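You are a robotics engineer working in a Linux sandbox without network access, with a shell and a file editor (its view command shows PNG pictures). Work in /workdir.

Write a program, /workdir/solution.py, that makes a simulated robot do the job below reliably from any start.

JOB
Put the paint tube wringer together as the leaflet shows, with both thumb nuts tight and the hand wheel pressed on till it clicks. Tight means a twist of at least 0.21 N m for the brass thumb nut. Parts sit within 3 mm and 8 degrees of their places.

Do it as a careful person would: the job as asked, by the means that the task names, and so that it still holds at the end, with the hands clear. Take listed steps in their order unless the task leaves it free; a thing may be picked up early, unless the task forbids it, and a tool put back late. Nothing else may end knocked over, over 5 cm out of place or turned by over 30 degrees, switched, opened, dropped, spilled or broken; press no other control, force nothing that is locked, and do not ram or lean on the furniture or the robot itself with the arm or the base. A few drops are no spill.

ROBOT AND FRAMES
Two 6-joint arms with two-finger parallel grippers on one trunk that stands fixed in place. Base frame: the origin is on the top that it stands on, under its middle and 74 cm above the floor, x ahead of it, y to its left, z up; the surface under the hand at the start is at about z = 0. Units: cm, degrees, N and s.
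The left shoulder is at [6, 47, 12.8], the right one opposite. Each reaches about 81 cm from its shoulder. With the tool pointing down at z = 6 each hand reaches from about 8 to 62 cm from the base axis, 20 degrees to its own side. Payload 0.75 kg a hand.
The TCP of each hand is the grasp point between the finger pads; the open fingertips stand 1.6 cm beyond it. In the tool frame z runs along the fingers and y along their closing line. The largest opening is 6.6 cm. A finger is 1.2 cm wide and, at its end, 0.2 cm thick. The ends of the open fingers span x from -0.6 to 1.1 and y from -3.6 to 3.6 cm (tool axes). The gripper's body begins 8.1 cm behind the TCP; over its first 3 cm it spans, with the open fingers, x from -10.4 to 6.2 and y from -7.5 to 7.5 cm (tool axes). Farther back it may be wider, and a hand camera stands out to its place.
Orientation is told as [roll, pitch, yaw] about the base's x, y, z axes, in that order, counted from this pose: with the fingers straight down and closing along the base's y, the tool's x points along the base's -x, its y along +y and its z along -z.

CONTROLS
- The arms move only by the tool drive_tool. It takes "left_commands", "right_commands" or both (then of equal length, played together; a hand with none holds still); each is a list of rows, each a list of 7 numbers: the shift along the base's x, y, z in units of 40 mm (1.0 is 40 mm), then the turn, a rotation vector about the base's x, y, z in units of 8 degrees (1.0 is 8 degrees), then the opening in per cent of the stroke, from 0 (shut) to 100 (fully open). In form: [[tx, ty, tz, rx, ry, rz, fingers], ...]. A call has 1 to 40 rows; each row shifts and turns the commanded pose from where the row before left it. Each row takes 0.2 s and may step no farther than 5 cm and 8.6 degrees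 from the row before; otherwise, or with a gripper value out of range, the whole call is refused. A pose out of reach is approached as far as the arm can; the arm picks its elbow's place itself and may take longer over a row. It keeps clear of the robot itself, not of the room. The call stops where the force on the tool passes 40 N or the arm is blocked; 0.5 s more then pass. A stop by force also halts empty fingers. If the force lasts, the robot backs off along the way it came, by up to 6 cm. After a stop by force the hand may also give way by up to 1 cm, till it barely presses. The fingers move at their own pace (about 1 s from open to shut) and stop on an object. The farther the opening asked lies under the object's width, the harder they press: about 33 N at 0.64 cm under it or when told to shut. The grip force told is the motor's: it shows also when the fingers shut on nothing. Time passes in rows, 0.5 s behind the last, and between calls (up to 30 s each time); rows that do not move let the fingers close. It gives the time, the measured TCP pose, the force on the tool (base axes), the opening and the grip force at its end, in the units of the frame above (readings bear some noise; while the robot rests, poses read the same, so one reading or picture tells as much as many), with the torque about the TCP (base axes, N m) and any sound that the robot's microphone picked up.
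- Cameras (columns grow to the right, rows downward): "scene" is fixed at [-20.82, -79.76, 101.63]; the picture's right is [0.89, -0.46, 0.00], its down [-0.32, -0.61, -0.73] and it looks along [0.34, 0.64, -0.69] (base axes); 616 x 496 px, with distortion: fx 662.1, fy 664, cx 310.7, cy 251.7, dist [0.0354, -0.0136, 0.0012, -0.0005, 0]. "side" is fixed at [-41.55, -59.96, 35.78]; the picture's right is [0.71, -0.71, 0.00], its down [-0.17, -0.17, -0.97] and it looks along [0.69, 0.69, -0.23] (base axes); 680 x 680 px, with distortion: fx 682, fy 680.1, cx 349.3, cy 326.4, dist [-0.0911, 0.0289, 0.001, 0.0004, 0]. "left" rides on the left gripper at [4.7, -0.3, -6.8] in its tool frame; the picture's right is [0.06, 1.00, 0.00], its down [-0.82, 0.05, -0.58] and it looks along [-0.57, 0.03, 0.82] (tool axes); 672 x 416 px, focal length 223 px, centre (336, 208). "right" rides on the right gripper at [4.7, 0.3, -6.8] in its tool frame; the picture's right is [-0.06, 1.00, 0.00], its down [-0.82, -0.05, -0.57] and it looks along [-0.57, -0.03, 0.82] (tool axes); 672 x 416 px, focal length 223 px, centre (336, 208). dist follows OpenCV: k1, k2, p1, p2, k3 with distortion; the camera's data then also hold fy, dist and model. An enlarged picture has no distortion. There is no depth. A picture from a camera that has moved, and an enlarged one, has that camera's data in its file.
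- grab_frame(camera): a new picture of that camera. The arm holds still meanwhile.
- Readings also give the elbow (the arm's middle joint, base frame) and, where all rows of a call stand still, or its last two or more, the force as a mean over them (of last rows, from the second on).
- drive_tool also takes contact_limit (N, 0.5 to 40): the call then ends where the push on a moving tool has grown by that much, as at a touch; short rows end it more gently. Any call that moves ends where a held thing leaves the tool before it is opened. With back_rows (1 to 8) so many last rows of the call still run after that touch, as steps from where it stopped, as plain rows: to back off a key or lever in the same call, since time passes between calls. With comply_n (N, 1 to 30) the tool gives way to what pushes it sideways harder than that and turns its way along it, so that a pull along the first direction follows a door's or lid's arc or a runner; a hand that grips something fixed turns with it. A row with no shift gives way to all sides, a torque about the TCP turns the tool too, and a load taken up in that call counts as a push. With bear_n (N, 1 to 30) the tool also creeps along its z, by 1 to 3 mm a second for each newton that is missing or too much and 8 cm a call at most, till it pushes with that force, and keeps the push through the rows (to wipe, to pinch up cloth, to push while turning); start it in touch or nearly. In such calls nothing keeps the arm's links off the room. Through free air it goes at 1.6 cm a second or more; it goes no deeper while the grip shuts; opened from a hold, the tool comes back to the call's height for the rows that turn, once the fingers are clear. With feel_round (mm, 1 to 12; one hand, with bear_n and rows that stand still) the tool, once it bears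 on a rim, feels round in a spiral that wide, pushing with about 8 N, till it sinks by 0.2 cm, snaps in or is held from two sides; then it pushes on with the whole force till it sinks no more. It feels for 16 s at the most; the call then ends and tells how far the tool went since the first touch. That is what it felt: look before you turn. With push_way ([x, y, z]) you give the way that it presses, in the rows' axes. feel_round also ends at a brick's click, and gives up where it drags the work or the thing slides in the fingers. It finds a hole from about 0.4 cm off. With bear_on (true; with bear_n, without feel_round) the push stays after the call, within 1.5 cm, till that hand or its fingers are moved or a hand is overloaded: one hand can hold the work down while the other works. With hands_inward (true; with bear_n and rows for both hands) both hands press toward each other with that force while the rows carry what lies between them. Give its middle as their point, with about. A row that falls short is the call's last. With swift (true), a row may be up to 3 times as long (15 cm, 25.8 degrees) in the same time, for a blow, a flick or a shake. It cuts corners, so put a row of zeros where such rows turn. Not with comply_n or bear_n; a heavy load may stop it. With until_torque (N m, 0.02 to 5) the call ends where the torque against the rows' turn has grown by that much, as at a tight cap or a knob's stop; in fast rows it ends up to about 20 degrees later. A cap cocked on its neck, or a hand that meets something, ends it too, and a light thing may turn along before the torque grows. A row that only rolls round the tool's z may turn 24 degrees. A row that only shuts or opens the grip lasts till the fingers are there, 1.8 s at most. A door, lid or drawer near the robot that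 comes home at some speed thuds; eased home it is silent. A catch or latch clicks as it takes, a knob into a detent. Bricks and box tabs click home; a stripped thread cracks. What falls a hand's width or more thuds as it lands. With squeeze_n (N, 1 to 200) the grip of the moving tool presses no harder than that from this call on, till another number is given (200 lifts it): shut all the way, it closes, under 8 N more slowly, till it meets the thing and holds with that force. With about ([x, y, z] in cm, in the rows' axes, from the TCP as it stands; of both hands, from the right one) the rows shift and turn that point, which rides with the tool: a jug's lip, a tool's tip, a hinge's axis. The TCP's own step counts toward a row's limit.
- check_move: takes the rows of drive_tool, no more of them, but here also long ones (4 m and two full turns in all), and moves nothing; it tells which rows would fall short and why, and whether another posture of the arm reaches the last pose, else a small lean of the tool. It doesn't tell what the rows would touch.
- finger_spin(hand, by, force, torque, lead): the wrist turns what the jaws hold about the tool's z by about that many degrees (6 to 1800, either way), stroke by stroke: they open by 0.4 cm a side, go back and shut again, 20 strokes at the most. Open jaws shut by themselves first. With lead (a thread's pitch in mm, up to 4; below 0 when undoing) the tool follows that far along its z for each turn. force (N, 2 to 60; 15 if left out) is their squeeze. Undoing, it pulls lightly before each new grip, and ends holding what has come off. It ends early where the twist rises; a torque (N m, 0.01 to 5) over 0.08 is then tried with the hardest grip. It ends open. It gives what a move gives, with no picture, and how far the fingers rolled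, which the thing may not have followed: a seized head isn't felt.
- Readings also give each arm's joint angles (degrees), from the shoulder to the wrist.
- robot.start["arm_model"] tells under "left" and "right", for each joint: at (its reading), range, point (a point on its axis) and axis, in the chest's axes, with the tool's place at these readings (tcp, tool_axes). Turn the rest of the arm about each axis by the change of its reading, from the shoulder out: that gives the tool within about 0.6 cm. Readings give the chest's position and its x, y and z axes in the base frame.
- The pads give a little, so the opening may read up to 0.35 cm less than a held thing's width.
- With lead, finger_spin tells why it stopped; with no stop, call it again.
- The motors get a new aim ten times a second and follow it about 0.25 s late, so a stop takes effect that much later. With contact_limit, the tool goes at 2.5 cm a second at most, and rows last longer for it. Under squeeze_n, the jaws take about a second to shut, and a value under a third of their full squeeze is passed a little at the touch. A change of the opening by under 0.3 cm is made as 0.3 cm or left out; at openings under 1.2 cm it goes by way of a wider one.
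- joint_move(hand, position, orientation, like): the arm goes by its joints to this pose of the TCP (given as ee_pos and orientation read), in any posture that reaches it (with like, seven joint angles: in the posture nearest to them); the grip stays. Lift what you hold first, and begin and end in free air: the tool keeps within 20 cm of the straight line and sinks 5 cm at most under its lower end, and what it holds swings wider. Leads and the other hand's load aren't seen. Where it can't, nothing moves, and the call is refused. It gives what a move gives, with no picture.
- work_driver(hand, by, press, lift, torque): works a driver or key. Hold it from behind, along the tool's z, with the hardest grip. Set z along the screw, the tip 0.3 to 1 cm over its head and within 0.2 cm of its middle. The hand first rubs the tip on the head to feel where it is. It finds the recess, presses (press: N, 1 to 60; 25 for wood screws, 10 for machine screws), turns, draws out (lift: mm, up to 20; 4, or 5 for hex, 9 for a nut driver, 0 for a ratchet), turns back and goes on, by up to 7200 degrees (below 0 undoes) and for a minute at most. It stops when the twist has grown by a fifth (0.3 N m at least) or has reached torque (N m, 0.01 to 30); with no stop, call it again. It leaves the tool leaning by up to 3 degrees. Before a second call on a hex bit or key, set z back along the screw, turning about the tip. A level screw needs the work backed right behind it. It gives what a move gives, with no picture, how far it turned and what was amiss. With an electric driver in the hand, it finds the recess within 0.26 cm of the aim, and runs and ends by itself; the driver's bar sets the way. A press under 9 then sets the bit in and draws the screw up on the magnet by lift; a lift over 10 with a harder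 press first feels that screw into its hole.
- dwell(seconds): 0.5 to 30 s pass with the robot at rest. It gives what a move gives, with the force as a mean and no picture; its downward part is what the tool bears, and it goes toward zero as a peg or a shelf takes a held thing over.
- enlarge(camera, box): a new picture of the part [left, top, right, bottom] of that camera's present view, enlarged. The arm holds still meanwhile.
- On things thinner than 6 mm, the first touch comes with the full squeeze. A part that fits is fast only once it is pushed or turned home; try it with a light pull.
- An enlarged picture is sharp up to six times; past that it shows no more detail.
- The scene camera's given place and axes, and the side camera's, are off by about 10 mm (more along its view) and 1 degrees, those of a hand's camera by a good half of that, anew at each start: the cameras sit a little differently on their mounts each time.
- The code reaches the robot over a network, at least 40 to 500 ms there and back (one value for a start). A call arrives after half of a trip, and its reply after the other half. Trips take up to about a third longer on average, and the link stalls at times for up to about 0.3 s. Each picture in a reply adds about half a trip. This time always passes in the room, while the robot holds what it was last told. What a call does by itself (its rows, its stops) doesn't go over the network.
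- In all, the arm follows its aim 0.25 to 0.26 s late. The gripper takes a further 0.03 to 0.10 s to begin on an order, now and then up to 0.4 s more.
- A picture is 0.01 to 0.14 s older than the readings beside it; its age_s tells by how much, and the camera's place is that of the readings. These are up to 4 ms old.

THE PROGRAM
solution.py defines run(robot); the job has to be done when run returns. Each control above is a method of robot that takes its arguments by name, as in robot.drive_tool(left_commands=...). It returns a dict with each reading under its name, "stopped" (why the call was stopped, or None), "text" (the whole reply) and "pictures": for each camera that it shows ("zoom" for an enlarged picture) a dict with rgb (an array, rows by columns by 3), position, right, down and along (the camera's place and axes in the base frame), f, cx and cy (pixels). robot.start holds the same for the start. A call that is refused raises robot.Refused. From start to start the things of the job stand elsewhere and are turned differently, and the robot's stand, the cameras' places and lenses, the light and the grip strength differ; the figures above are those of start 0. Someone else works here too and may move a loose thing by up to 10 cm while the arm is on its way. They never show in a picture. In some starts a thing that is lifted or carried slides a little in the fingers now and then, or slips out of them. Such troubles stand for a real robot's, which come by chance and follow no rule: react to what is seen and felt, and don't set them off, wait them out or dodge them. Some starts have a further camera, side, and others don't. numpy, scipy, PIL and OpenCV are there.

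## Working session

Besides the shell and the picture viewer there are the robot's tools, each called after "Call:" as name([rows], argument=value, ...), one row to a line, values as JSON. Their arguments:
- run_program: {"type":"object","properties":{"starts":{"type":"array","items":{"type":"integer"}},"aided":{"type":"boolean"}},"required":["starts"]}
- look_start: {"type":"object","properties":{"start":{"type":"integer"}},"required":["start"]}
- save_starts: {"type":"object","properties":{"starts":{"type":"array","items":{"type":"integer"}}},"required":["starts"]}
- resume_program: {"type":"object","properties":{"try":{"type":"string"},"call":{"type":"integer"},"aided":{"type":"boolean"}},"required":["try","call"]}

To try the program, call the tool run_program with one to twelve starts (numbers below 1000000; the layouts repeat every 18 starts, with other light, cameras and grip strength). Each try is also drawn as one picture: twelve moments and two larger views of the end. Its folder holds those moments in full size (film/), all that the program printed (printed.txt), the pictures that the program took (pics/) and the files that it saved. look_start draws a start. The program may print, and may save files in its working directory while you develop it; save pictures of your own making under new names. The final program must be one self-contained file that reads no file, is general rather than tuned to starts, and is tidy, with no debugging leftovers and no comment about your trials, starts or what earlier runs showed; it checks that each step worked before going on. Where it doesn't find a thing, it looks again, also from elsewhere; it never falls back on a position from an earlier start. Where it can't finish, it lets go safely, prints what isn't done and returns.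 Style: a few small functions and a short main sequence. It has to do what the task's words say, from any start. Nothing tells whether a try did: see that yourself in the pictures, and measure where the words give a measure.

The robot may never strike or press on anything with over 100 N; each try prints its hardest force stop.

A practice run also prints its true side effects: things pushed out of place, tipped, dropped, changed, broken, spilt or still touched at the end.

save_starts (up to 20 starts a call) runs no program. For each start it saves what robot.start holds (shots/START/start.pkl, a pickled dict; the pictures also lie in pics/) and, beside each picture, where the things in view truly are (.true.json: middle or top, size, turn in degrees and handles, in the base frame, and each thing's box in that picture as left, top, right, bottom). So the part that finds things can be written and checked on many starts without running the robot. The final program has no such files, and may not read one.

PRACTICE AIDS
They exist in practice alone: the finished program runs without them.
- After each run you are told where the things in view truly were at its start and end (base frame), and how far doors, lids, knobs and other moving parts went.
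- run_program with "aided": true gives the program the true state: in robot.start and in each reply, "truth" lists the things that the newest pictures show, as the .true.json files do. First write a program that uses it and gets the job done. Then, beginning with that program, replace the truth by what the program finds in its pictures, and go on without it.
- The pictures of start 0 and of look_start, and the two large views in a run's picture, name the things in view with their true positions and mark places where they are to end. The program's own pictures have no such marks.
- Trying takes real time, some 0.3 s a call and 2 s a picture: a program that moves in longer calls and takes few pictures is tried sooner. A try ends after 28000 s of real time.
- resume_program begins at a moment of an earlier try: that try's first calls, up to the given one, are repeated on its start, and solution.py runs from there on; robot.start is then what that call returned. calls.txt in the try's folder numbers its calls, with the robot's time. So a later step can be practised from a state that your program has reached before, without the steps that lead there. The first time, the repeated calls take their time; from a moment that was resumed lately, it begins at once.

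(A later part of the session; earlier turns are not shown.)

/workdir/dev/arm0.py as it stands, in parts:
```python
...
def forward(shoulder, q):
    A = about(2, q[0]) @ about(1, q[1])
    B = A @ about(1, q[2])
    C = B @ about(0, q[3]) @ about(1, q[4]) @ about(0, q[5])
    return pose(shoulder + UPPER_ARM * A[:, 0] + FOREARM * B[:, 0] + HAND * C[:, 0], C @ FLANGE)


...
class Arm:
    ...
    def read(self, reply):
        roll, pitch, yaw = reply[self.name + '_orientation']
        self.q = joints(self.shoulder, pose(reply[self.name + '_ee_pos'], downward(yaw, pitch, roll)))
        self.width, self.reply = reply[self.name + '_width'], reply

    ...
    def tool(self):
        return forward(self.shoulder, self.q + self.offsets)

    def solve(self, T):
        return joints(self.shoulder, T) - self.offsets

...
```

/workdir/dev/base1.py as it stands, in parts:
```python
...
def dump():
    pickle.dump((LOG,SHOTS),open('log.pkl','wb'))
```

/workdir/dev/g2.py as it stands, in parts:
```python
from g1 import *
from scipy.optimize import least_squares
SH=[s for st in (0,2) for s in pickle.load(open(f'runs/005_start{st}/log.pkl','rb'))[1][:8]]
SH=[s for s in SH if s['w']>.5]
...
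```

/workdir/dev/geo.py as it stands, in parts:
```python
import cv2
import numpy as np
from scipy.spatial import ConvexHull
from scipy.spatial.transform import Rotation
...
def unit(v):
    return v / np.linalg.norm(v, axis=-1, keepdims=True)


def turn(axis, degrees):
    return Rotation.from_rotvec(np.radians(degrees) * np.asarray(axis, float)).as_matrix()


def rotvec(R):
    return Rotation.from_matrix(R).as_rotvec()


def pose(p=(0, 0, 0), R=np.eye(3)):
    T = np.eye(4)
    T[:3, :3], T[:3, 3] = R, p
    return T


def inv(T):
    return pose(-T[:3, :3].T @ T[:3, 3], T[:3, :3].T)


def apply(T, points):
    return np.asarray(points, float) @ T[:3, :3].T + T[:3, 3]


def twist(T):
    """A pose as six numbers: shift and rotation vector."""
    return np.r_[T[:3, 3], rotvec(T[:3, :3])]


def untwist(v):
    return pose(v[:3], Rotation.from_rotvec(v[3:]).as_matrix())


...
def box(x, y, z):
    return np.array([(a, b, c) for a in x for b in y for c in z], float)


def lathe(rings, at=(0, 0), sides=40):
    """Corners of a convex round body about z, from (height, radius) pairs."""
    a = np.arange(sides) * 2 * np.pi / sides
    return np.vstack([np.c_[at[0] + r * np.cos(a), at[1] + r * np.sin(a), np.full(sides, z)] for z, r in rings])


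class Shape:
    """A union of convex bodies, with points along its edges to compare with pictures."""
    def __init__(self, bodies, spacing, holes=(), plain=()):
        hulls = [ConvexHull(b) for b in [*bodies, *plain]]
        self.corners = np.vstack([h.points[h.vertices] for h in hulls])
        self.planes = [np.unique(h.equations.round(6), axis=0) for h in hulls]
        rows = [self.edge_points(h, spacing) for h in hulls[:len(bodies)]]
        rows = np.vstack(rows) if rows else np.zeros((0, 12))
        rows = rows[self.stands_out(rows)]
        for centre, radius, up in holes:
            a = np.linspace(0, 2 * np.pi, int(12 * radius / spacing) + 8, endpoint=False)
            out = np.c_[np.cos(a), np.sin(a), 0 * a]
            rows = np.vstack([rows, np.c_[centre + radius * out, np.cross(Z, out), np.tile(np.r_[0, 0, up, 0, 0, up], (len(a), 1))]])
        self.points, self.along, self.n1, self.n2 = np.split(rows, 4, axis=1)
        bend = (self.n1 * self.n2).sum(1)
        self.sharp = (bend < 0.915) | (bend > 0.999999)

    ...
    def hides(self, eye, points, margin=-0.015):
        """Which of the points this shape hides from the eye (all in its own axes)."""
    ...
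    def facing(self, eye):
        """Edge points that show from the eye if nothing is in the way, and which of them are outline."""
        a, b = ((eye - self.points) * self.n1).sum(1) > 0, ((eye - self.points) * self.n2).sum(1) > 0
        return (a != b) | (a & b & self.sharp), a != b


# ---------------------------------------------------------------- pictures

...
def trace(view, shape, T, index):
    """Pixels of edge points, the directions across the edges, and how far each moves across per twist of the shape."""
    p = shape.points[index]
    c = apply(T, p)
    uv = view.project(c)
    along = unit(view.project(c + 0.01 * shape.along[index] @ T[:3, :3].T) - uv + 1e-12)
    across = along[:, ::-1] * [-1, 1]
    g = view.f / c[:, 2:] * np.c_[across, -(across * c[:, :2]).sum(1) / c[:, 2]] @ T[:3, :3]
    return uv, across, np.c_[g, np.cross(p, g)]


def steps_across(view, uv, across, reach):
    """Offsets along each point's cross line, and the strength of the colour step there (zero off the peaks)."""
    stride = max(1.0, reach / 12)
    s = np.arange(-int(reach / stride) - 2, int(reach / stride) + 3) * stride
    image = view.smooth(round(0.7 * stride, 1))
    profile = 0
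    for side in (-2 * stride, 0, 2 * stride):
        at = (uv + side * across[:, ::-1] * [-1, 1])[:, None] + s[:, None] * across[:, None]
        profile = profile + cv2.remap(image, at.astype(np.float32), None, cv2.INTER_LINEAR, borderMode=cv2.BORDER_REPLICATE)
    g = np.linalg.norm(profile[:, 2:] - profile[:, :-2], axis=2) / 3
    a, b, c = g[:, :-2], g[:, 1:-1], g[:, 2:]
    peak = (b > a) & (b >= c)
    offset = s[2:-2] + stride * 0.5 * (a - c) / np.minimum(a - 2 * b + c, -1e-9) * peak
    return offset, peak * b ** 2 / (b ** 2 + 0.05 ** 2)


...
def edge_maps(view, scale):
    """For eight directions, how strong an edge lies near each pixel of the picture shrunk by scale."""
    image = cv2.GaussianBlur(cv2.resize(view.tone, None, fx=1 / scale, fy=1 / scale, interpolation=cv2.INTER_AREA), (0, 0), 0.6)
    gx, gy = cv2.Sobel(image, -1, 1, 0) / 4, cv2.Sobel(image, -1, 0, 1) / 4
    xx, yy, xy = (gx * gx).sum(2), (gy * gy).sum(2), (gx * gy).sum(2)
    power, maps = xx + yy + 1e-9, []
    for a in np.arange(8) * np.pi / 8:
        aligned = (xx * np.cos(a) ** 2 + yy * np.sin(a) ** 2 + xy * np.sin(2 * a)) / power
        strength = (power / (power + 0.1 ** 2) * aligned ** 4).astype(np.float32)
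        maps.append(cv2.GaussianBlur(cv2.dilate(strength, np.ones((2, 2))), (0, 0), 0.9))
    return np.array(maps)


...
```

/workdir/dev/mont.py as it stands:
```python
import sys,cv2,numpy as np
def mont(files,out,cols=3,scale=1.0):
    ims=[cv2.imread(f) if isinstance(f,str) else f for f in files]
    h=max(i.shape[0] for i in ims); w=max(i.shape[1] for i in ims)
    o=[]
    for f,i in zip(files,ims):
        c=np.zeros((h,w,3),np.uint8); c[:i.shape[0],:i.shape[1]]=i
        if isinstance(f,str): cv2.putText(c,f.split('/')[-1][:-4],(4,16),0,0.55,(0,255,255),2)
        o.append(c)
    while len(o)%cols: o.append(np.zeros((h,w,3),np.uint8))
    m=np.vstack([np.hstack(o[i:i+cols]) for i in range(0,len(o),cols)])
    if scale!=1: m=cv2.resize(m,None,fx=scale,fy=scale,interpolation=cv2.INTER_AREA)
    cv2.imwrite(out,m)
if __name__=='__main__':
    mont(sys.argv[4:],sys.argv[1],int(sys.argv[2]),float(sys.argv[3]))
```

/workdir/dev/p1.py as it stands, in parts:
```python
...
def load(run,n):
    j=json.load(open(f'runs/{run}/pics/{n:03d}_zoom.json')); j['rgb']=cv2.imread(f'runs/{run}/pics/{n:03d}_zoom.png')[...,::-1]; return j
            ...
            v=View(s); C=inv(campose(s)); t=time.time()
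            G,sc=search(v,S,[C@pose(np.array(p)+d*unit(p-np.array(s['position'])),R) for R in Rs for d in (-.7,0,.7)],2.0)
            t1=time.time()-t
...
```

View /workdir/v/a.png

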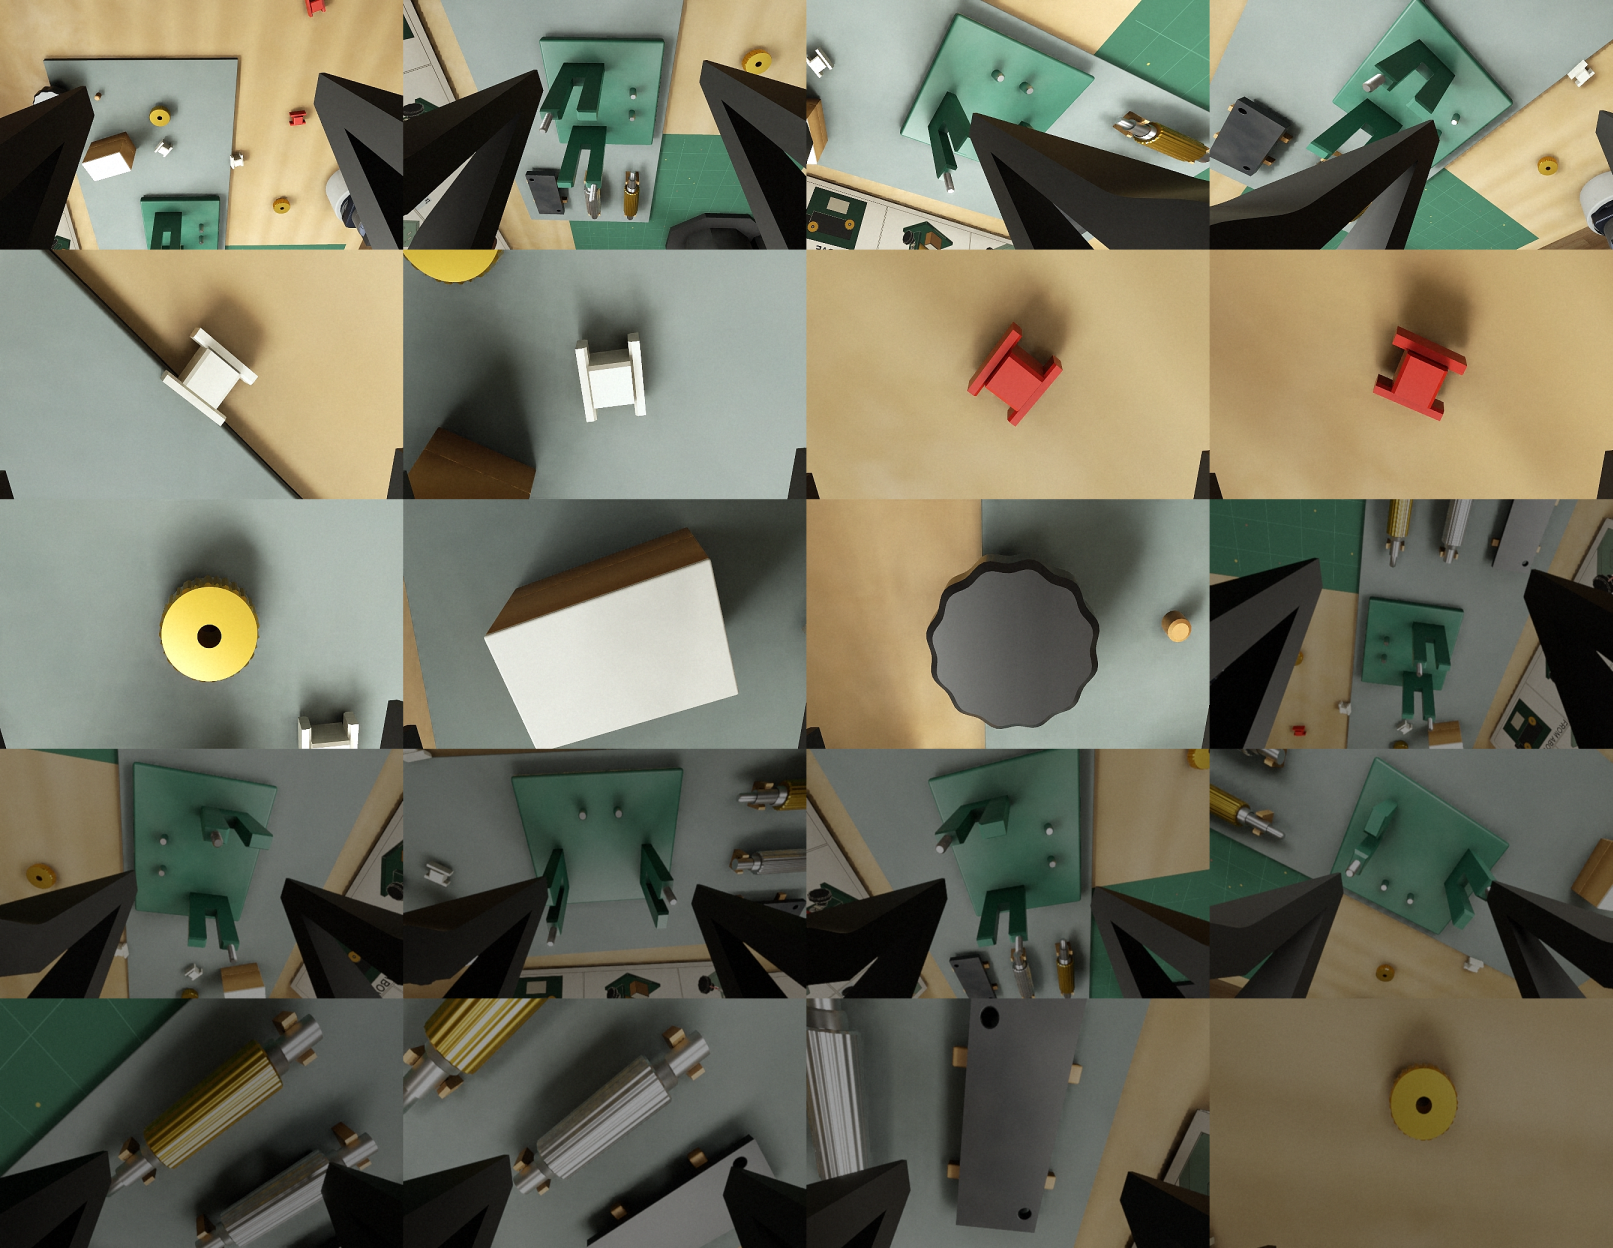

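```bash
cd /workdir; mkdir -p src; python3 - <<'E'
s=open('dev/geo.py').read()
head=s[:s.index('# ---------------------------------------------------------------- pictures')]
open('src/a_geo.py','w').write(head)
E
cat > src/b_pic.py <<'E'
# ---------------------------------------------------------------- pictures

class View:
    """One picture, the pose of its camera, and the (shape, pose) of things that may be in the way."""

    def __init__(self, picture, camera, cover=()):
        self.rgb, self.camera, self.eye, self.cover = np.ascontiguousarray(picture['rgb']), camera, camera[:3, 3], list(cover)
        self.f, self.centre = picture['f'], np.array([picture['cx'], picture['cy']]) - 0.5
        self.size = np.array(self.rgb.shape[1::-1])
        self.tone = np.sqrt(self.rgb.astype(np.float32) / np.float32(max(np.percentile(self.rgb[::4, ::4], 90), 60)) + 0.01)
        self.blurred = {}

    def smooth(self, sigma):
        if sigma not in self.blurred:
            self.blurred[sigma] = cv2.GaussianBlur(self.tone, (0, 0), sigma)
        return self.blurred[sigma]

    def project(self, points):
        c = (points - self.eye) @ self.camera[:3, :3]
        return self.centre + self.f * c[..., :2] / np.maximum(c[..., 2:], 0.3)

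    def ray(self, pixel):
        d = (np.asarray(pixel, float) - self.centre) / self.f
        return unit(np.concatenate([d, np.ones_like(d[..., :1])], -1)) @ self.camera[:3, :3].T

    def shows(self, points):
        pixels = self.project(points)
        seen = ((pixels > 3) & (pixels < self.size - 4)).all(-1)
        for shape, T in self.cover:
            seen[seen] = ~shape.hides(apply(inv(T), self.eye), apply(inv(T), points[seen]))
        return seen


def sample(image, pixels):
    return cv2.remap(image, pixels.astype(np.float32), None, cv2.INTER_LINEAR, borderMode=cv2.BORDER_REPLICATE)


def shown(view, shape, T, most=1400):
    """Indices of the shape's edge points that the view would show at pose T."""
    eye = apply(inv(T), view.eye)
    index = np.flatnonzero(shape.facing(eye)[0])
    if len(index) > most:
        index = index[np.linspace(0, len(index) - 1, most).astype(int)]
    index = index[view.shows(apply(T, shape.points[index]))]
    return index[~shape.hides(eye, shape.points[index])]


def trace(view, shape, T, index):
    """Pixels of edge points, the directions across the edges, and how far each moves across per twist of the shape."""
    p, C = shape.points[index], inv(view.camera) @ T
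    c, uv = apply(C, p), view.project(apply(T, p))
    across = unit(view.project(apply(T, p + 0.01 * shape.along[index])) - uv + 1e-12)[:, ::-1] * [-1, 1]
    g = view.f / c[:, 2:] * np.c_[across, -(across * c[:, :2]).sum(1) / c[:, 2]] @ C[:3, :3]
    return uv, across, np.c_[g, np.cross(p, g)]


def steps_across(view, uv, across, reach):
    """Offsets along each point's cross line, and the strength of the colour step there (zero off the peaks)."""
    stride = max(1.0, reach / 12)
    s = np.arange(-int(reach / stride) - 2, int(reach / stride) + 3) * stride
    image, along = view.smooth(round(0.7 * stride, 1)), across[:, ::-1] * [-1, 1]
    profile = sum(sample(image, (uv + side * stride * along)[:, None] + s[:, None] * across[:, None]) for side in (-2, 0, 2))
    g = np.linalg.norm(profile[:, 2:] - profile[:, :-2], axis=2) / 3
    a, b, c = g[:, :-2], g[:, 1:-1], g[:, 2:]
    peak = (b > a) & (b >= c)
    offset = s[2:-2] + stride * 0.5 * (a - c) / np.minimum(a - 2 * b + c, -1e-9) * peak
    return offset, peak * b ** 2 / (b ** 2 + 0.05 ** 2)


def agreement(view, shape, T):
    """The share of the shape's edges that the picture bears out at pose T."""
    index = shown(view, shape, T)
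    if len(index) < 12:
        return 0.0
    offset, strength = steps_across(view, *trace(view, shape, T, index)[:2], 3)
    return float((strength * np.exp(-0.5 * (offset / 1.2) ** 2)).max(1).mean())


def fit(view, shape, T, reaches=(16, 8, 4, 2.5), spread=(3, 0.5), base=None):
    """Moves pose T till the shape's edges lie on the picture's, and gives the agreement and the pose.
    What the picture leaves open stays near base, within the spread of shift and of turn."""
    base, hold = T if base is None else base, 1 / np.repeat(spread, 3) ** 2
    for reach in reaches:
        index = shown(view, shape, T)
        if len(index) < 12:
            return 0.0, T
        uv, across, _ = trace(view, shape, T, index)
        offset, strength = steps_across(view, uv, across, reach)
        for sigma in reach * np.array([0.6, 0.5, 0.4, 0.3, 0.3]):
            now, _, J = trace(view, shape, T, index)
            miss = offset - ((now - uv) * across).sum(1)[:, None]
            like = strength * np.exp(-0.5 * (miss / sigma) ** 2)
            share = 0.3 / sigma ** 2 * like / (like.sum(1, keepdims=True) + 0.15)
            H = (J.T * share.sum(1)) @ J + np.diag(hold)
            T = T @ untwist(np.linalg.solve(H, J.T @ (share * miss).sum(1) - hold * twist(inv(base) @ T)))
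    return agreement(view, shape, T), T


def edge_maps(view, scale):
    """For eight directions, how strong an edge lies near each pixel of the picture shrunk by scale."""
    image = cv2.GaussianBlur(cv2.resize(view.tone, None, fx=1 / scale, fy=1 / scale, interpolation=cv2.INTER_AREA), (0, 0), 0.6)
    gx, gy = cv2.Sobel(image, -1, 1, 0) / 4, cv2.Sobel(image, -1, 0, 1) / 4
    xx, yy, xy = (gx * gx).sum(2), (gy * gy).sum(2), (gx * gy).sum(2)
    power, maps = xx + yy + 1e-9, []
    for a in np.arange(8) * np.pi / 8:
        aligned = (xx * np.cos(a) ** 2 + yy * np.sin(a) ** 2 + xy * np.sin(2 * a)) / power
        strength = (power / (power + 0.1 ** 2) * aligned ** 4).astype(np.float32)
        maps.append(cv2.GaussianBlur(cv2.dilate(strength, np.ones((2, 2))), (0, 0), 0.9))
    return np.array(maps)


def search(view, shape, guesses, doubt, keep=5, spread=(3, 0.5)):
    """Slides each guessed pose over the picture by up to doubt cm, fits the best few, and gives the best of all."""
    per_cm = view.f / np.mean([np.linalg.norm(T[:3, 3] - view.eye) for T in guesses])
    scale = max(1.0, per_cm * (2 * shape.radius) ** 0.7 / 36)
    n = int(doubt * per_cm / scale / 1.5) + 1
    shifts, pad = (np.mgrid[-n:n + 1, -n:n + 1].reshape(2, -1).T * 1.5).round().astype(int), 2 * n + 2
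    maps, ranked = np.pad(edge_maps(view, scale), ((0, 0), (pad, pad), (pad, pad))), []
    for T in guesses:
        index = shown(view, shape, T, most=140)
        if len(index) >= 20:
            uv, across, _ = trace(view, shape, T, index)
            u, v = ((uv + 0.5) / scale + 0.5).astype(int).T + pad
            k = (np.arctan2(across[:, 1], across[:, 0]) * 8 / np.pi).round().astype(int) % 8
            score = maps.take(np.ravel_multi_index((k, v, u), maps.shape) + (shifts @ [1, maps.shape[2]])[:, None]).sum(1) / (len(index) + 10)
            swing = np.cross(view.ray(uv.mean(0)), view.ray(uv.mean(0) + scale * shifts[score.argmax()]))
            ranked.append((score.max(), pose(view.eye) @ untwist(np.r_[0, 0, 0, swing]) @ pose(-view.eye) @ T))
    fits = [fit(view, shape, T, (3 * scale, 2 * scale, max(scale, 3), 3), spread) for _, T in sorted(ranked, key=lambda r: -r[0])[:keep]]
    return max(fits, key=lambda r: r[0], default=(0.0, guesses[0]))


E
python3 - <<'E'
p='/workdir/src/a_geo.py'; s=open(p).read()
s=s.replace("        self.planes = [np.unique","        self.radius = np.linalg.norm(np.ptp(self.corners, axis=0)) / 2\n        self.planes = [np.unique")
open(p,'w').write(s)
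E
cat > dev/lib.py <<'E'
import sys,glob,pickle,json,time
sys.path.insert(0,'/workdir/dev')
LOG=[]
for _f in sorted(glob.glob('/workdir/src/[a-y]_*.py')): exec(compile(open(_f).read(),_f,'exec'))
from mont import mont
np.set_printoptions(precision=2,suppress=True,linewidth=250)
def draw(view,items,scale=1,im=None,text=None):
    if im is None: im=cv2.resize(view.rgb[...,::-1],None,fx=scale,fy=scale,interpolation=cv2.INTER_CUBIC)
    for k,(shape,T) in enumerate(items):
        idx=shown(view,shape,T,most=5000)
        for u in view.project(apply(T,shape.points[idx])):
            u=(u+.5)*scale-.5
            cv2.circle(im,(int(round(u[0]*8)),int(round(u[1]*8))),6,[(255,0,255),(0,0,255),(255,128,0),(0,200,255)][k%4],-1,cv2.LINE_AA,3)
    if text: cv2.putText(im,text,(4,22),0,0.8,(0,255,255),2)
    return im
def campose(s):
    R=np.c_[s['right'],s['down'],s['along']]; u,_,v=np.linalg.svd(R)
    return pose(s['position'],u@v)
ST=[1,3,4,6,7,8,9,10,14,17]
def shots(st): return pickle.load(open(f'/workdir/runs/012_start{st}/log.pkl','rb'))[1]
def truth(st):
    T={}
    for f in sorted(glob.glob(f'/workdir/shots/{st}/pics/*.true.json')):
        for t in json.load(open(f))['things']:
            T[(t['name'],tuple(t['centre']))]=t
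    return list(T.values())
E
cat > src/c_shapes.py <<'E'
# ---------------------------------------------------------------- the wringer's shapes (cm)

SLOT_X, POST_Y, POST_TOP, STUD_X, STUD_TOP, DOWEL_X, BOARD_TOP, BASE_TOP = 1.99, 4.578, 10.47, 1.523, 12.29, -3.488, 0.6, 1.8


def frame_shape():
    """Its origin lies on the table, under the middle of its base."""
    bodies = [np.vstack([box((-6.47, 6.47), (-7.5, 7.5), (BOARD_TOP + 0.09, BASE_TOP - 0.06)), box((-6.42, 6.42), (-7.45, 7.45), (BASE_TOP,))])]
    for s in (1, -1):
        y = s * POST_Y
        bodies.append(box((SLOT_X - 0.65, SLOT_X + 0.65), (y - 0.5, y + 0.5), (BASE_TOP, 5.07)))
        for e in (1, -1):
            bodies.append(np.vstack([box((SLOT_X + e * 0.65, SLOT_X + e * 2.233), (y - 0.5, y + 0.5), (BASE_TOP, POST_TOP - 0.2)),
                                     box((SLOT_X + e * 0.85, SLOT_X + e * 2.233), (y - 0.41, y + 0.41), (POST_TOP,))]))
        bodies.append(lathe([(POST_TOP, 0.3), (STUD_TOP - 0.13, 0.3), (STUD_TOP, 0.205)], (SLOT_X - s * STUD_X, y), 24))
        bodies.append(lathe([(BASE_TOP, 0.395), (2.94, 0.395), (3.26, 0.286)], (DOWEL_X, s * 1.62), 24))
    return Shape(bodies, 0.15)


@functools.cache
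def fingers_shape(width):
    """Both fingers at this opening, in the tool's axes. Only their ends have edges that are worth comparing."""
    def section(s, x, y, z):
        return box(x, s * (width / 2 + np.array(y)), (z,))
    ends = [np.vstack([section(s, (-0.07, 0.93), (0, 0.144), 1.6), section(s, (-1.71, 1.85), (0.46, 2.21), -3)]) for s in (1, -1)]
    roots = [np.vstack([section(s, (-1.5, 1.7), (0.35, 1.9), -2), section(s, (-2.6, 3), (0.2, 4), -6.5)]) for s in (1, -1)]
    shape = Shape(ends, 0.1, plain=roots)
    shape.keep(shape.points[:, 2] > -1.6)
    return shape


E
python3 - <<'E'
p='/workdir/src/a_geo.py'; s=open(p).read()
s=s.replace("import cv2\n","import functools\n\nimport cv2\n").replace("from scipy.spatial import ConvexHull","from scipy.optimize import least_squares\nfrom scipy.spatial import ConvexHull")
s=s.replace("""        self.points, self.along, self.n1, self.n2 = np.split(rows, 4, axis=1)
        bend =""","""        self.rows = rows
        self.keep(slice(None))

    def keep(self, which):
        self.points, self.along, self.n1, self.n2 = np.split(self.rows[which], 4, axis=1)
        bend =""")
open(p,'w').write(s)
E
sed -e '/LOG.append/d' dev/arm0.py | sed -n '1,/^class Arm/p' | head -n -1 > src/d_kin.py
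cat > src/e_cal.py <<'E'
def find_fingers(view, shape, tool):
    """The pose at which the dark fingers really show, given the pose at which they should."""
    image, best = np.log(view.smooth(1.4).mean(2)), (-9, tool)
    shifts = np.mgrid[-72:73:2, -72:73:2].reshape(2, -1).T
    for stretch in np.arange(-0.13, 0.135, 0.011):
        T = pose(stretch * (tool[:3, 3] - view.eye)) @ tool
        index = shown(view, shape, T)
        index = index[shape.facing(apply(inv(T), view.eye))[1][index] & (shape.points[index, 2] > 0.2)]
        uv, across, _ = trace(view, shape, T, index)
        outward = view.project(apply(T, (shape.points + 0.01 * (shape.n1 + shape.n2))[index])) - uv
        across *= 3 * np.sign((outward * across).sum(1, keepdims=True))
        score = (sample(image, uv + across + shifts[:, None]) - sample(image, uv - across + shifts[:, None])).clip(-0.3, 0.3).mean(1)
        if score.max() > best[0]:
            depth = (T[:3, 3] - view.eye) @ view.camera[:3, 2] + 1
            best = score.max(), pose(view.camera[:3, :2] @ shifts[score.argmax()] * depth / view.f) @ T
    return fit(view, shape, best[1], (10, 6, 4, 3), (0.6, 0.004), tool)


E
cat > dev/c1.py <<'E'
from lib import *
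ims=[]; M={}
for st in ST:
    for s in shots(st):
        if s['tag']=='fingers':
            v=View(s,campose(s)); S=fingers_shape(round(s['w'],2)); t=time.time()
            a,T=find_fingers(v,S,s['T']); m=inv(T)@v.camera; M[st,s['hand']]=m
            e=twist(inv(s['T'])@T)
            print(st,s['hand'],round(a,2),e[:3],np.degrees(e[3:]),round(time.time()-t,2)); ims.append(draw(v,[(S,T)]))
pickle.dump(M,open('dev/c1.pkl','wb')); mont(ims,'v/a.png',4,.55)
E
python3 dev/c1.py
```

```text
1 right 0.86 [ 0.14 -0.37 -1.12] [-0.14 -0.09  0.25] 0.45
1 left 0.85 [-0.42 -0.18 -0.14] [-0.22  0.27 -0.13] 0.53
3 right 0.89 [0.54 0.28 0.05] [-0.05  0.45 -0.21] 0.42
3 left 0.88 [ 0.07  0.25 -0.07] [-0.23  0.21  0.13] 0.42
4 right 0.9 [-0.12  0.34  0.48] [-0.02  0.09  0.03] 0.43
4 left 0.85 [-0.41 -0.67 -0.24] [-0.22  0.13  0.08] 0.59
6 right 0.89 [ 0.14 -0.04  0.44] [ 0.04  0.48 -0.41] 0.28
6 left 0.85 [-0.56 -0.27  0.06] [-0.39  0.    0.54] 0.27
7 right 0.89 [-0.27  0.05 -0.28] [-0.05  0.58 -0.09] 0.51
7 left 0.86 [0.04 0.16 0.53] [-0.    0.22 -0.29] 0.89
8 right 0.81 [-0.14  0.25 -0.25] [ 0.    0.25 -0.07] 0.55
8 left 0.91 [ 0.44 -0.25 -0.42] [-0.23  0.14  0.29] 0.74
9 right 0.9 [-0.06  0.67  0.02] [-0.08  0.19 -0.11] 0.7
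9 left 0.69 [ 0.46 -0.56 -1.26] [ 0.18  0.23 -0.08] 0.72
10 right 0.9 [-0.43 -0.15  0.35] [ 0.04  0.01 -0.32] 0.69
10 left 0.79 [-0.03 -0.42  0.16] [-0.31 -0.33  0.15] 0.74
14 right 0.86 [-0.28 -0.12 -1.1 ] [ 0.24 -0.29  0.32] 0.68
14 left 0.88 [ 0.36 -0.44 -0.31] [-0.3   0.32  0.22] 0.76
17 right 0.84 [-0.3   0.2   0.42] [0.06 0.03 0.6 ] 0.69
17 left 0.89 [-0.04 -0.3   0.15] [0.05 0.35 0.25] 0.73
```

View /workdir/v/a.png

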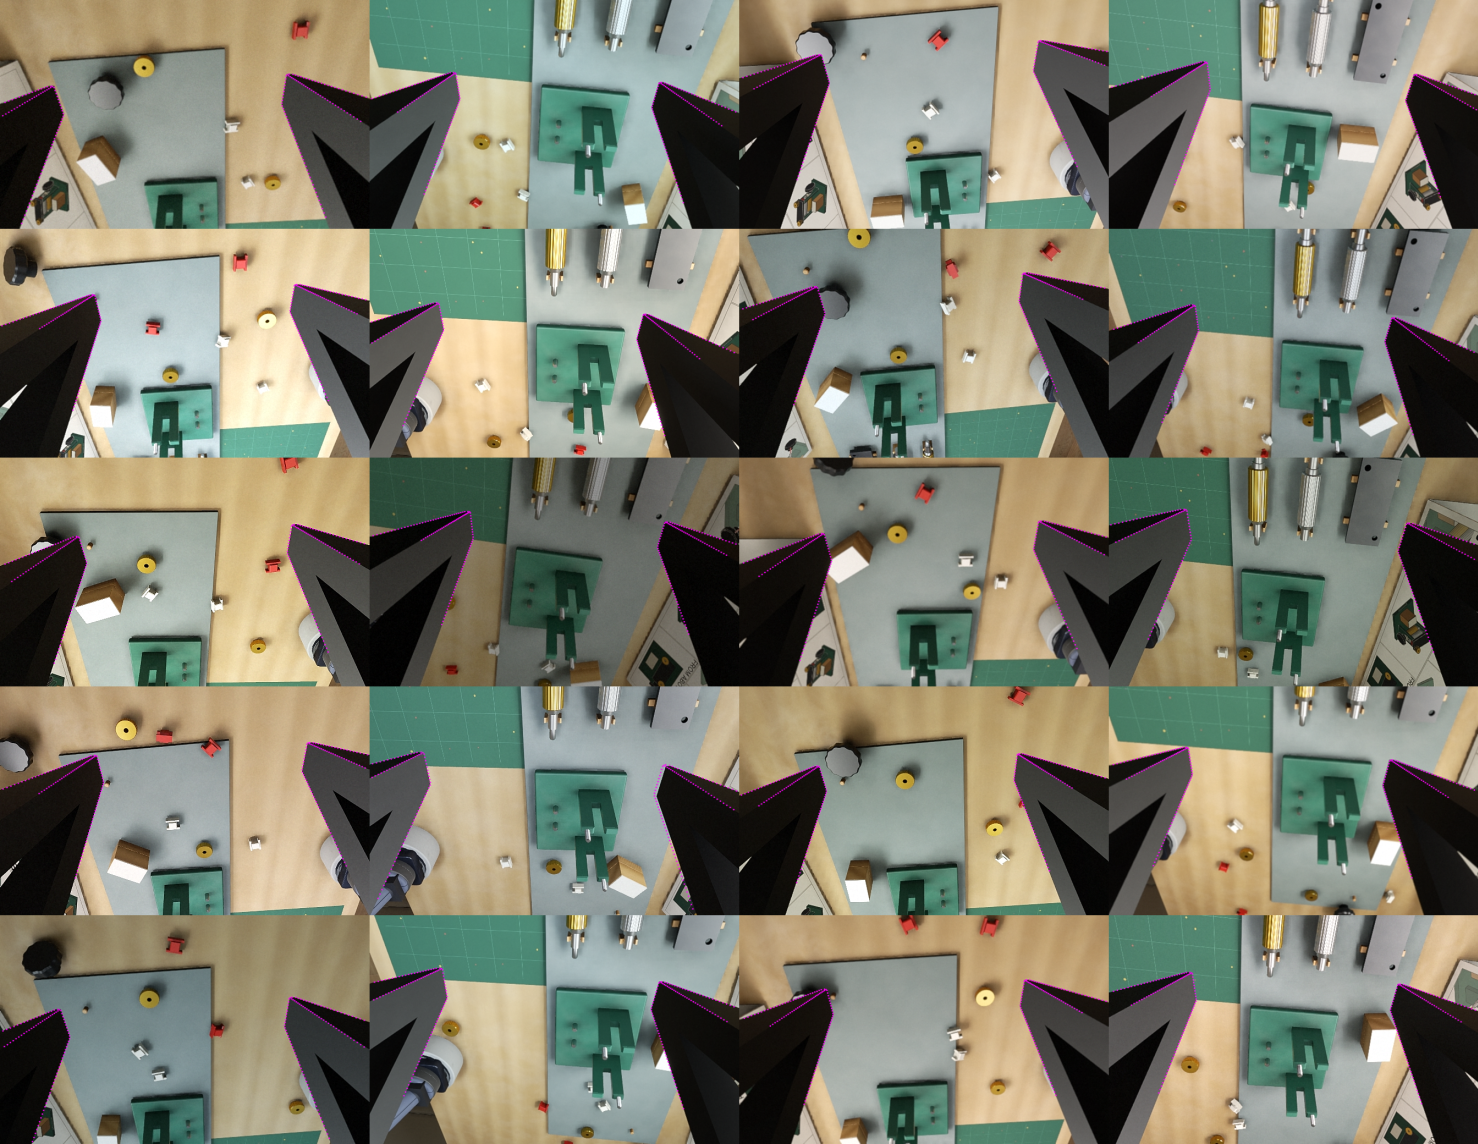

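```bash
cd /workdir; sed -i 's/np.arange(-0.13, 0.135, 0.011)/np.arange(-0.24, 0.24, 0.011)/' src/e_cal.py; python3 dev/c1.py | grep "^9 "; cat > dev/c2.py <<'E'
from lib import *
M=pickle.load(open('dev/c1.pkl','rb')); FR=frame_shape(); ims=[]; OUT={}
SH=dict(left=np.array([6,47,12.8]),right=np.array([6,-47,12.8]))
def solve(obs,F0):
    def res(v):
        F=pose([v[0],v[1],0],turn(Z,v[2])); d=dict(left=v[3:9],right=v[9:15])
        r=[twist(inv(forward(SH[h],q+d[h]))@F@T)/np.repeat([.15,.005],3) for h,q,T in obs]
        return np.concatenate(r+[v[3:]/.03])
    s=least_squares(res,np.r_[F0[:2,3],np.degrees(rotvec(F0[:3,:3])[2]),np.zeros(12)],loss='soft_l1',f_scale=2)
    v=s.x; return pose([v[0],v[1],0],turn(Z,v[2])),dict(left=v[3:9],right=v[9:15]),s.fun[:-12].reshape(-1,6)
for st in ST:
    S=shots(st); d=dict(left=np.zeros(6),right=np.zeros(6)); obs=[]; OUT[st]=dict(fr=[])
    def view(s):
        T=forward(SH[s['hand']],s['q']+d[s['hand']]); return View(s,T@M[st,s['hand']],[(fingers_shape(round(s['w'],1)),T)])
    s=[s for s in S if s['tag']=='fingers' and s['hand']=='left'][0]; v=view(s); t=time.time()
    G=[pose([x,y,0],turn(Z,a)) for x in range(16,43,8) for y in range(-12,25,8) for a in range(-180,180,10)]
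    a,F=search(v,FR,G,5.5,keep=8); a,F=fit(v,FR,F,(4,3,2.5)); t=time.time()-t
    ims.append(draw(v,[(FR,F)],text=f'{a:.2f}')); obs.append(('left',s['q'],inv(F)@v.camera@inv(M[st,'left']))); sc=[a]
    F,d,r=solve(obs,F); F1=F[:2,3].copy()
    for h in ('left','right'):
      for s in S:
        if s['tag']=='frame' and s['hand']==h:
            v=view(s); a,T=search(v,FR,[F@pose([0,0,z],turn(Z,y)) for y in (-6,-3,0,3,6) for z in (-1.5,0,1.5)],4,keep=3); a,T=fit(v,FR,T,(4,3,2.5)); sc.append(a)
            if a>.4: obs.append((h,s['q'],inv(T)@v.camera@inv(M[st,h]))); F,d,r=solve(obs,F); OUT[st]['fr'].append((s,inv(T)@v.camera))
            else: ims.append(draw(v,[(FR,T)],text=f'{a:.2f}'))
    OUT[st].update(F=F,d=d)
    print(st,round(t,1),np.array(sc),F1,F[:2,3],round(np.degrees(rotvec(F[:3,:3])[2]),2),np.degrees(d['left']).round(1),np.degrees(d['right']).round(1),'res mm',(r[:,:3].std(0)*1.5).round(1),'deg',(r[:,3:].std(0)*.286).round(2))
pickle.dump(OUT,open('dev/c2.pkl','wb')); mont(ims,'v/a.png',4,.55)
E
python3 dev/c2.py
```

```text
9 right 0.9 [-0.06  0.67  0.02] [-0.08  0.19 -0.11] 0.75
9 left 0.9 [ 0.49 -0.53 -1.36] [0.01 0.36 0.09] 0.86
1 1.6 [0.76 0.76 0.78 0.77 0.74 0.77 0.75 0.77] [27.62  8.3 ] [29.31  9.08] 0.84 [ 1.8  0.5 -1.5 -1.6  3.  -0.6] [ 0.5 -0.1 -0.4 -0.9 -1.1  0.6] res mm [0.9 0.6 0.6] deg [0.16 0.18 0.09]
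3 1.5 [0.78 0.75 0.76 0.79 0.73 0.83 0.8  0.83] [22.19  3.19] [24.03  3.71] 0.15 [ 1.2  0.5 -1.2 -2.2  2.3 -1.2] [ 0.1 -0.3  0.6 -1.6  0.6 -0.1] res mm [1.  0.5 0.4] deg [0.14 0.2  0.11]
4 1.5 [0.8  0.78 0.81 0.8  0.76 0.82 0.79 0.82] [28.92  8.91] [29.3   9.41] 1.07 [ 1.3  0.6 -1.2  0.5  3.   1.9] [-0.7 -0.1 -0.3  3.  -1.5  0. ] res mm [0.9 0.6 0.5] deg [0.16 0.16 0.1 ]
6 2.2 [0.75 0.75 0.78 0.78 0.73 0.83 0.83 0.81] [28.34  3.11] [28.83  3.83] 0.28 [ 0.9 -0.  -1.  -2.   2.2  0.7] [-1.4 -1.2  1.1  3.1  0.8 -1.5] res mm [1.7 0.7 0.4] deg [0.19 0.29 0.05]
7 1.6 [0.77 0.77 0.79 0.77 0.76 0.85 0.81 0.83] [27.09  9.07] [29.3   8.75] -0.84 [-0.7  1.  -1.7  2.3  0.9 -4.9] [ 0.1 -0.3  0.4 -1.1 -0.2 -3.1] res mm [0.8 0.6 0.6] deg [0.09 0.25 0.07]
8 1.7 [0.82 0.81 0.8  0.8  0.81 0.77 0.74 0.76] [22.97  3.83] [23.79  3.93] -0.25 [ 0.1  0.6 -1.   0.3  2.1 -0.8] [ 1.  -0.4  0.8 -1.1 -0.7 -2.5] res mm [0.9 0.5 0.3] deg [0.08 0.19 0.11]
9 2.2 [0.81 0.8  0.78 0.8  0.77 0.85 0.83 0.83] [30.3   9.17] [29.48  8.81] -0.1 [-0.1  0.9 -1.5  0.4  0.6  2.9] [ 0.2  0.3 -0.5 -2.3  0.3  0.6] res mm [0.8 0.7 0.4] deg [0.1  0.13 0.09]
10 2.3 [0.53 0.73 0.73 0.73 0.7  0.85 0.82 0.83] [27.33 11.08] [29.71  8.46] 1.13 [ 1.1  0.9 -2.2 -3.4  0.3 -0.7] [-0.5 -0.3  0.4 -2.  -0.3 -1.1] res mm [5.3 0.6 2.5] deg [0.36 0.81 0.1 ]
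14 1.7 [0.79 0.79 0.82 0.8  0.75 0.83 0.8  0.82] [28.99  7.69] [29.08  8.53] 0.41 [ 1.7  0.4 -1.2 -4.2  2.3  3.4] [-0.3 -0.9  1.  -0.6  0.3 -1.4] res mm [1.1 0.6 0.4] deg [0.24 0.22 0.06]
17 2.4 [0.78 0.79 0.8  0.79 0.78 0.79 0.75 0.78] [28.88  9.72] [29.7   9.24] -0.46 [-1.   0.9 -1.2  4.4 -0.1 -2.7] [-0.4  0.1 -0.7  0.7 -1.   0.3] res mm [0.4 0.4 0.3] deg [0.13 0.17 0.15]
```

View /workdir/v/a.png

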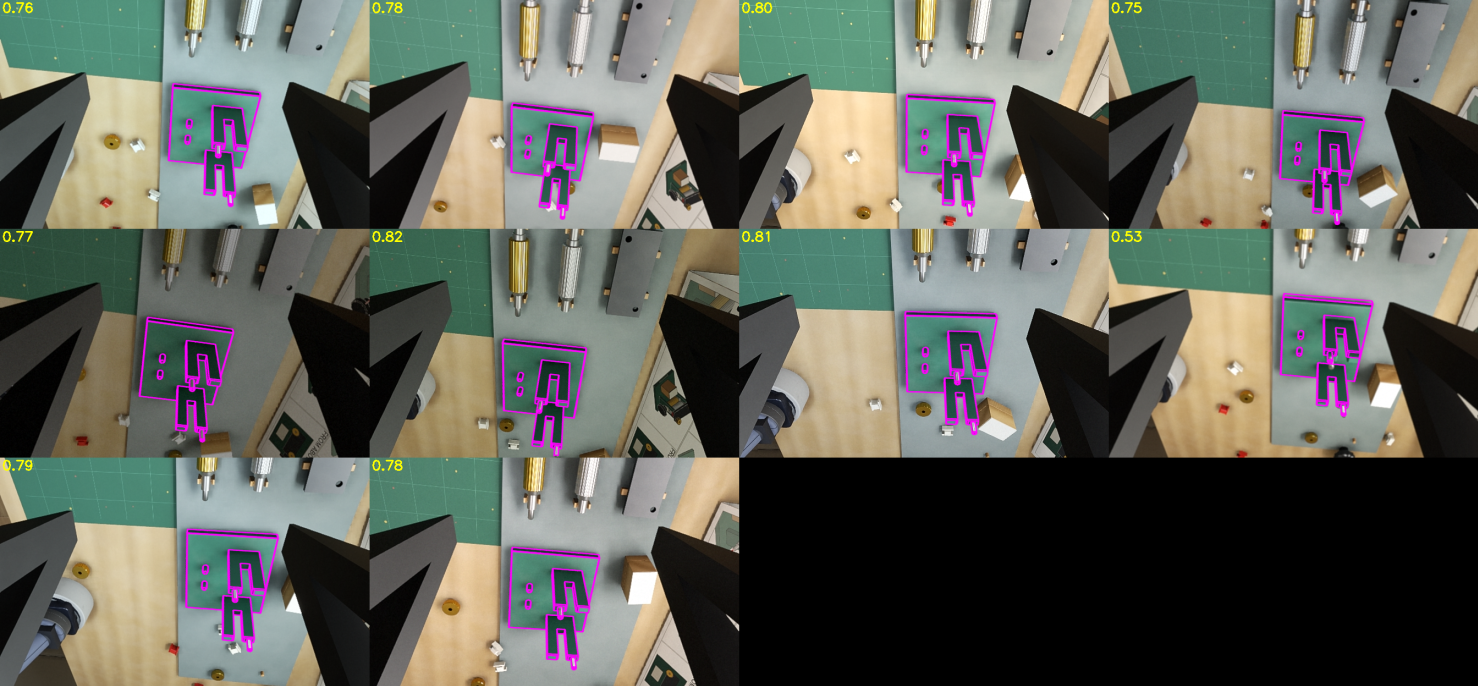

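```bash
cd /workdir; cat >> src/c_shapes.py <<'E'
def block_shape():
    """The flanges run along x."""
    body = np.vstack([box((-0.6, 0.6), (-0.565, 0.565), (-0.6, 0.6)), box((-0.5, 0.5), (-0.565, 0.565), (-0.7, 0.7))])
    flange = np.vstack([box((-1.05, 1.05), (0.565,), (-0.35, 0.35)), box((-1.05, 1.05), (0.645, 0.87), (-0.43, 0.43))])
    return Shape([body, flange, -flange], 0.05)


def nut_shape():
    bodies = [lathe([(-0.7, 0.99), (-0.3, 0.99)]), lathe([(-0.3, 1.32), (-0.2, 1.38), (0.6, 1.38), (0.7, 1.32)])]
    return Shape(bodies, 0.06, holes=[((0, 0, 0.7 * s), 0.32, s) for s in (1, -1)])


def wheel_shape():
    bodies, a = [lathe([(-1.5, 1.0), (0.2, 1.0)])], np.radians(np.r_[-15:16:5, 165:196:5])
    for b in a + np.arange(6)[:, None] * np.pi / 6:
        r = 2.287 + 0.07 * np.cos(12 * a)
        bodies.append(np.vstack([np.c_[(r - i) * np.cos(b), (r - i) * np.sin(b), 0 * b + z] for z, i in ((0.12, 0.19), (0.32, 0), (1.3, 0), (1.5, 0.19))]))
    return Shape(bodies, 0.08)


def roller_shape(stub):
    bodies = [lathe([(-3.29, 1.12), (-3.21, 1.24), (3.21, 1.24), (3.29, 1.12)]), lathe([(-3.91, 0.775), (3.91, 0.775)]), lathe([(-5.6, 0.6), (5.8 if stub else 5.6, 0.6)])]
    return Shape(bodies + stub * [lathe([(5.8, 0.39), (7.1, 0.39), (7.3, 0.29)])], 0.1)


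def plate_shape():
    return Shape([box((-2.29, 2.29), (-5.7, 5.7), (-0.4, 0.4))], 0.1, holes=[((-s * STUD_X, s * POST_Y, 0.4 * u), 0.385, u) for s in (1, -1) for u in (1, -1)])


def bed_shape():
    return Shape([box((-1.7, 1.7), (-2.8, 2.8), (-2.4, 2.4))], 0.1)


E
cat > dev/c3.py <<'E'
from lib import *
M=pickle.load(open('dev/c1.pkl','rb')); C=pickle.load(open('dev/c2.pkl','rb'))
SH=dict(left=np.array([6,47,12.8]),right=np.array([6,-47,12.8]))
def view(st,s):
    T=forward(SH[s['hand']],s['q']+C[st]['d'][s['hand']]); return View(s,T@M[st,s['hand']],[(fingers_shape(round(s['w'],1)),T)])
yaws=lambda R,span,step:[turn(Z,y)@R for y in range(0,span,step)]
B=block_shape()
K={'white spacer block':(B,sum([yaws(R,s,12) for R,s in ((np.eye(3),180),(turn(X,90),180),(turn(Y,90),180),(turn(X,28),360),(turn(Y,28),360))],[])),
 'brass thumb nut':(nut_shape(),[np.eye(3),turn(X,180)]+yaws(turn(X,90),360,20)+yaws(turn(X,25),360,45)),
 'hand wheel':(wheel_shape(),yaws(np.eye(3),30,8)+sum([yaws(turn(Y,53)@turn(Z,k),360,15) for k in (0,15)],[])),
 'tube bed':(bed_shape(),yaws(np.eye(3),180,8)),'bridge plate':(plate_shape(),yaws(np.eye(3),180,6)),
 'brass roller':(roller_shape(True),yaws(turn(X,90),360,6)),'steel roller':(roller_shape(False),yaws(turn(X,90),180,6))}
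K['red pressure block']=K['white spacer block']
if __name__=='__main__':
  ims=[]; OUT=[]
  for st in ST:
    tr=truth(st); o=[]
    for s in shots(st):
        if ':' not in s['tag']: continue
        name=s['tag'].split(':')[0]; v=view(st,s); S,Rs=K[name]
        c=[t for t in tr if t['name']==name]
        if not c: continue
        t=min(c,key=lambda t:np.linalg.norm(v.project(np.array(t['centre']))-[336,208])); p=np.array(t['centre']); t0=time.time()
        a,T=search(v,S,[pose(p+[.3,-.3,.2],R) for R in Rs],1.5,keep=6); a,T=fit(v,S,T,(4,3,2.5))
        tilt=np.degrees(np.arccos(abs(T[2,2]))); e=T[:3,3]-p
        OUT.append((st,name,s,inv(v.camera)@T,a,e,tilt,t['tilt']))
        if a<.62 or abs(tilt-t['tilt'])>5 or abs(e[2])>.4: print(st,name,round(a,2),e,round(tilt),t['tilt'],round(time.time()-t0,1)); ims.append(draw(v,[(S,T)],text=f'{st} {a:.2f}'))
  for n in K:
    o=[x for x in OUT if x[1]==n]; print(n,len(o),'score',np.percentile([x[4] for x in o],[0,10,50]),'e',np.median([x[5] for x in o],0),np.std([x[5] for x in o],0))
  pickle.dump(OUT,open('dev/c3.pkl','wb')); mont(ims,'v/a.png',4,.55)
E
time python3 dev/c3.py
```

```text
1 hand wheel 0.78 [ 0.49 -0.15  0.47] 0 0 0.4
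1 brass roller 0.54 [ 0.28  0.23 -1.05] 85 90 0.4
1 steel roller 0.5 [-0.1   0.23  0.41] 90 90 0.3
1 bridge plate 0.65 [0.08 0.47 0.47] 2 0 0.2
3 steel roller 0.44 [-0.27 -0.25  0.19] 89 90 0.3
3 white spacer block 0.59 [-0.1  -0.34  0.57] 16 16 0.4
4 hand wheel 0.7 [0.53 0.33 0.56] 54 53 0.4
4 brass roller 0.55 [ 0.16  0.51 -1.17] 86 90 0.4
4 bridge plate 0.74 [-0.03  0.8   0.45] 10 0 0.2
4 white spacer block 0.72 [0.32 0.18 0.41] 2 0 0.4
6 hand wheel 0.79 [-0.41 -0.52  0.45] 0 0 0.4
6 brass roller 0.53 [ 0.09 -0.08 -1.38] 84 90 0.4
6 steel roller 0.45 [-0.44 -0.12  0.36] 89 90 0.3
6 bridge plate 0.6 [-0.21 -0.01  0.42] 2 0 0.3
7 hand wheel 0.84 [-0.01 -0.49  0.42] 0 0 0.4
7 brass roller 0.6 [0.56 0.66 0.07] 88 90 0.4
7 steel roller 0.52 [ 0.43 -0.1   0.38] 90 90 0.3
7 brass thumb nut 0.76 [ 0.07 -0.31  0.45] 1 0 0.3
8 brass roller 0.59 [-0.12  0.79 -0.81] 89 90 0.4
10 hand wheel 0.83 [ 0.41 -1.01  0.41] 0 0 0.4
10 brass roller 0.7 [0.88 0.14 0.57] 90 90 0.4
10 steel roller 0.44 [ 0.77 -0.57  0.39] 89 90 0.3
10 bridge plate 0.68 [ 0.94 -0.39  0.45] 1 0 0.2
10 white spacer block 0.75 [ 0.44 -0.7   0.4 ] 2 0 0.4
14 hand wheel 0.78 [-0.37 -0.71  0.44] 54 53 0.4
14 brass thumb nut 0.79 [-0.18 -0.68  0.55] 1 0 0.3
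17 hand wheel 0.75 [ 0.67 -0.03  0.5 ] 1 0 0.4
17 brass thumb nut 0.75 [0.56 0.06 0.28] 7 0 0.3
white spacer block 20 score [0.59 0.69 0.74] e [ 0.17 -0.36  0.28] [0.31 0.34 0.09]
brass thumb nut 20 score [0.67 0.73 0.76] e [ 0.18 -0.32  0.26] [0.39 0.3  0.1 ]
hand wheel 10 score [0.69 0.7  0.79] e [ 0.14 -0.51  0.43] [0.4  0.38 0.1 ]
tube bed 10 score [0.78 0.79 0.82] e [ 0.2  -0.08  0.08] [0.32 0.35 0.11]
bridge plate 10 score [0.6  0.63 0.67] e [ 0.03 -0.02  0.26] [0.38 0.34 0.12]
brass roller 10 score [0.53 0.54 0.65] e [0.22 0.47 0.18] [0.34 0.31 0.72]
steel roller 10 score [0.44 0.44 0.6 ] e [-0.09 -0.08  0.3 ] [0.4  0.32 0.07]
red pressure block 20 score [0.71 0.75 0.81] e [ 0.12 -0.37  0.13] [0.36 0.31 0.11]
real	0m40.084s
user	0m40.665s
sys	0m0.715s
```

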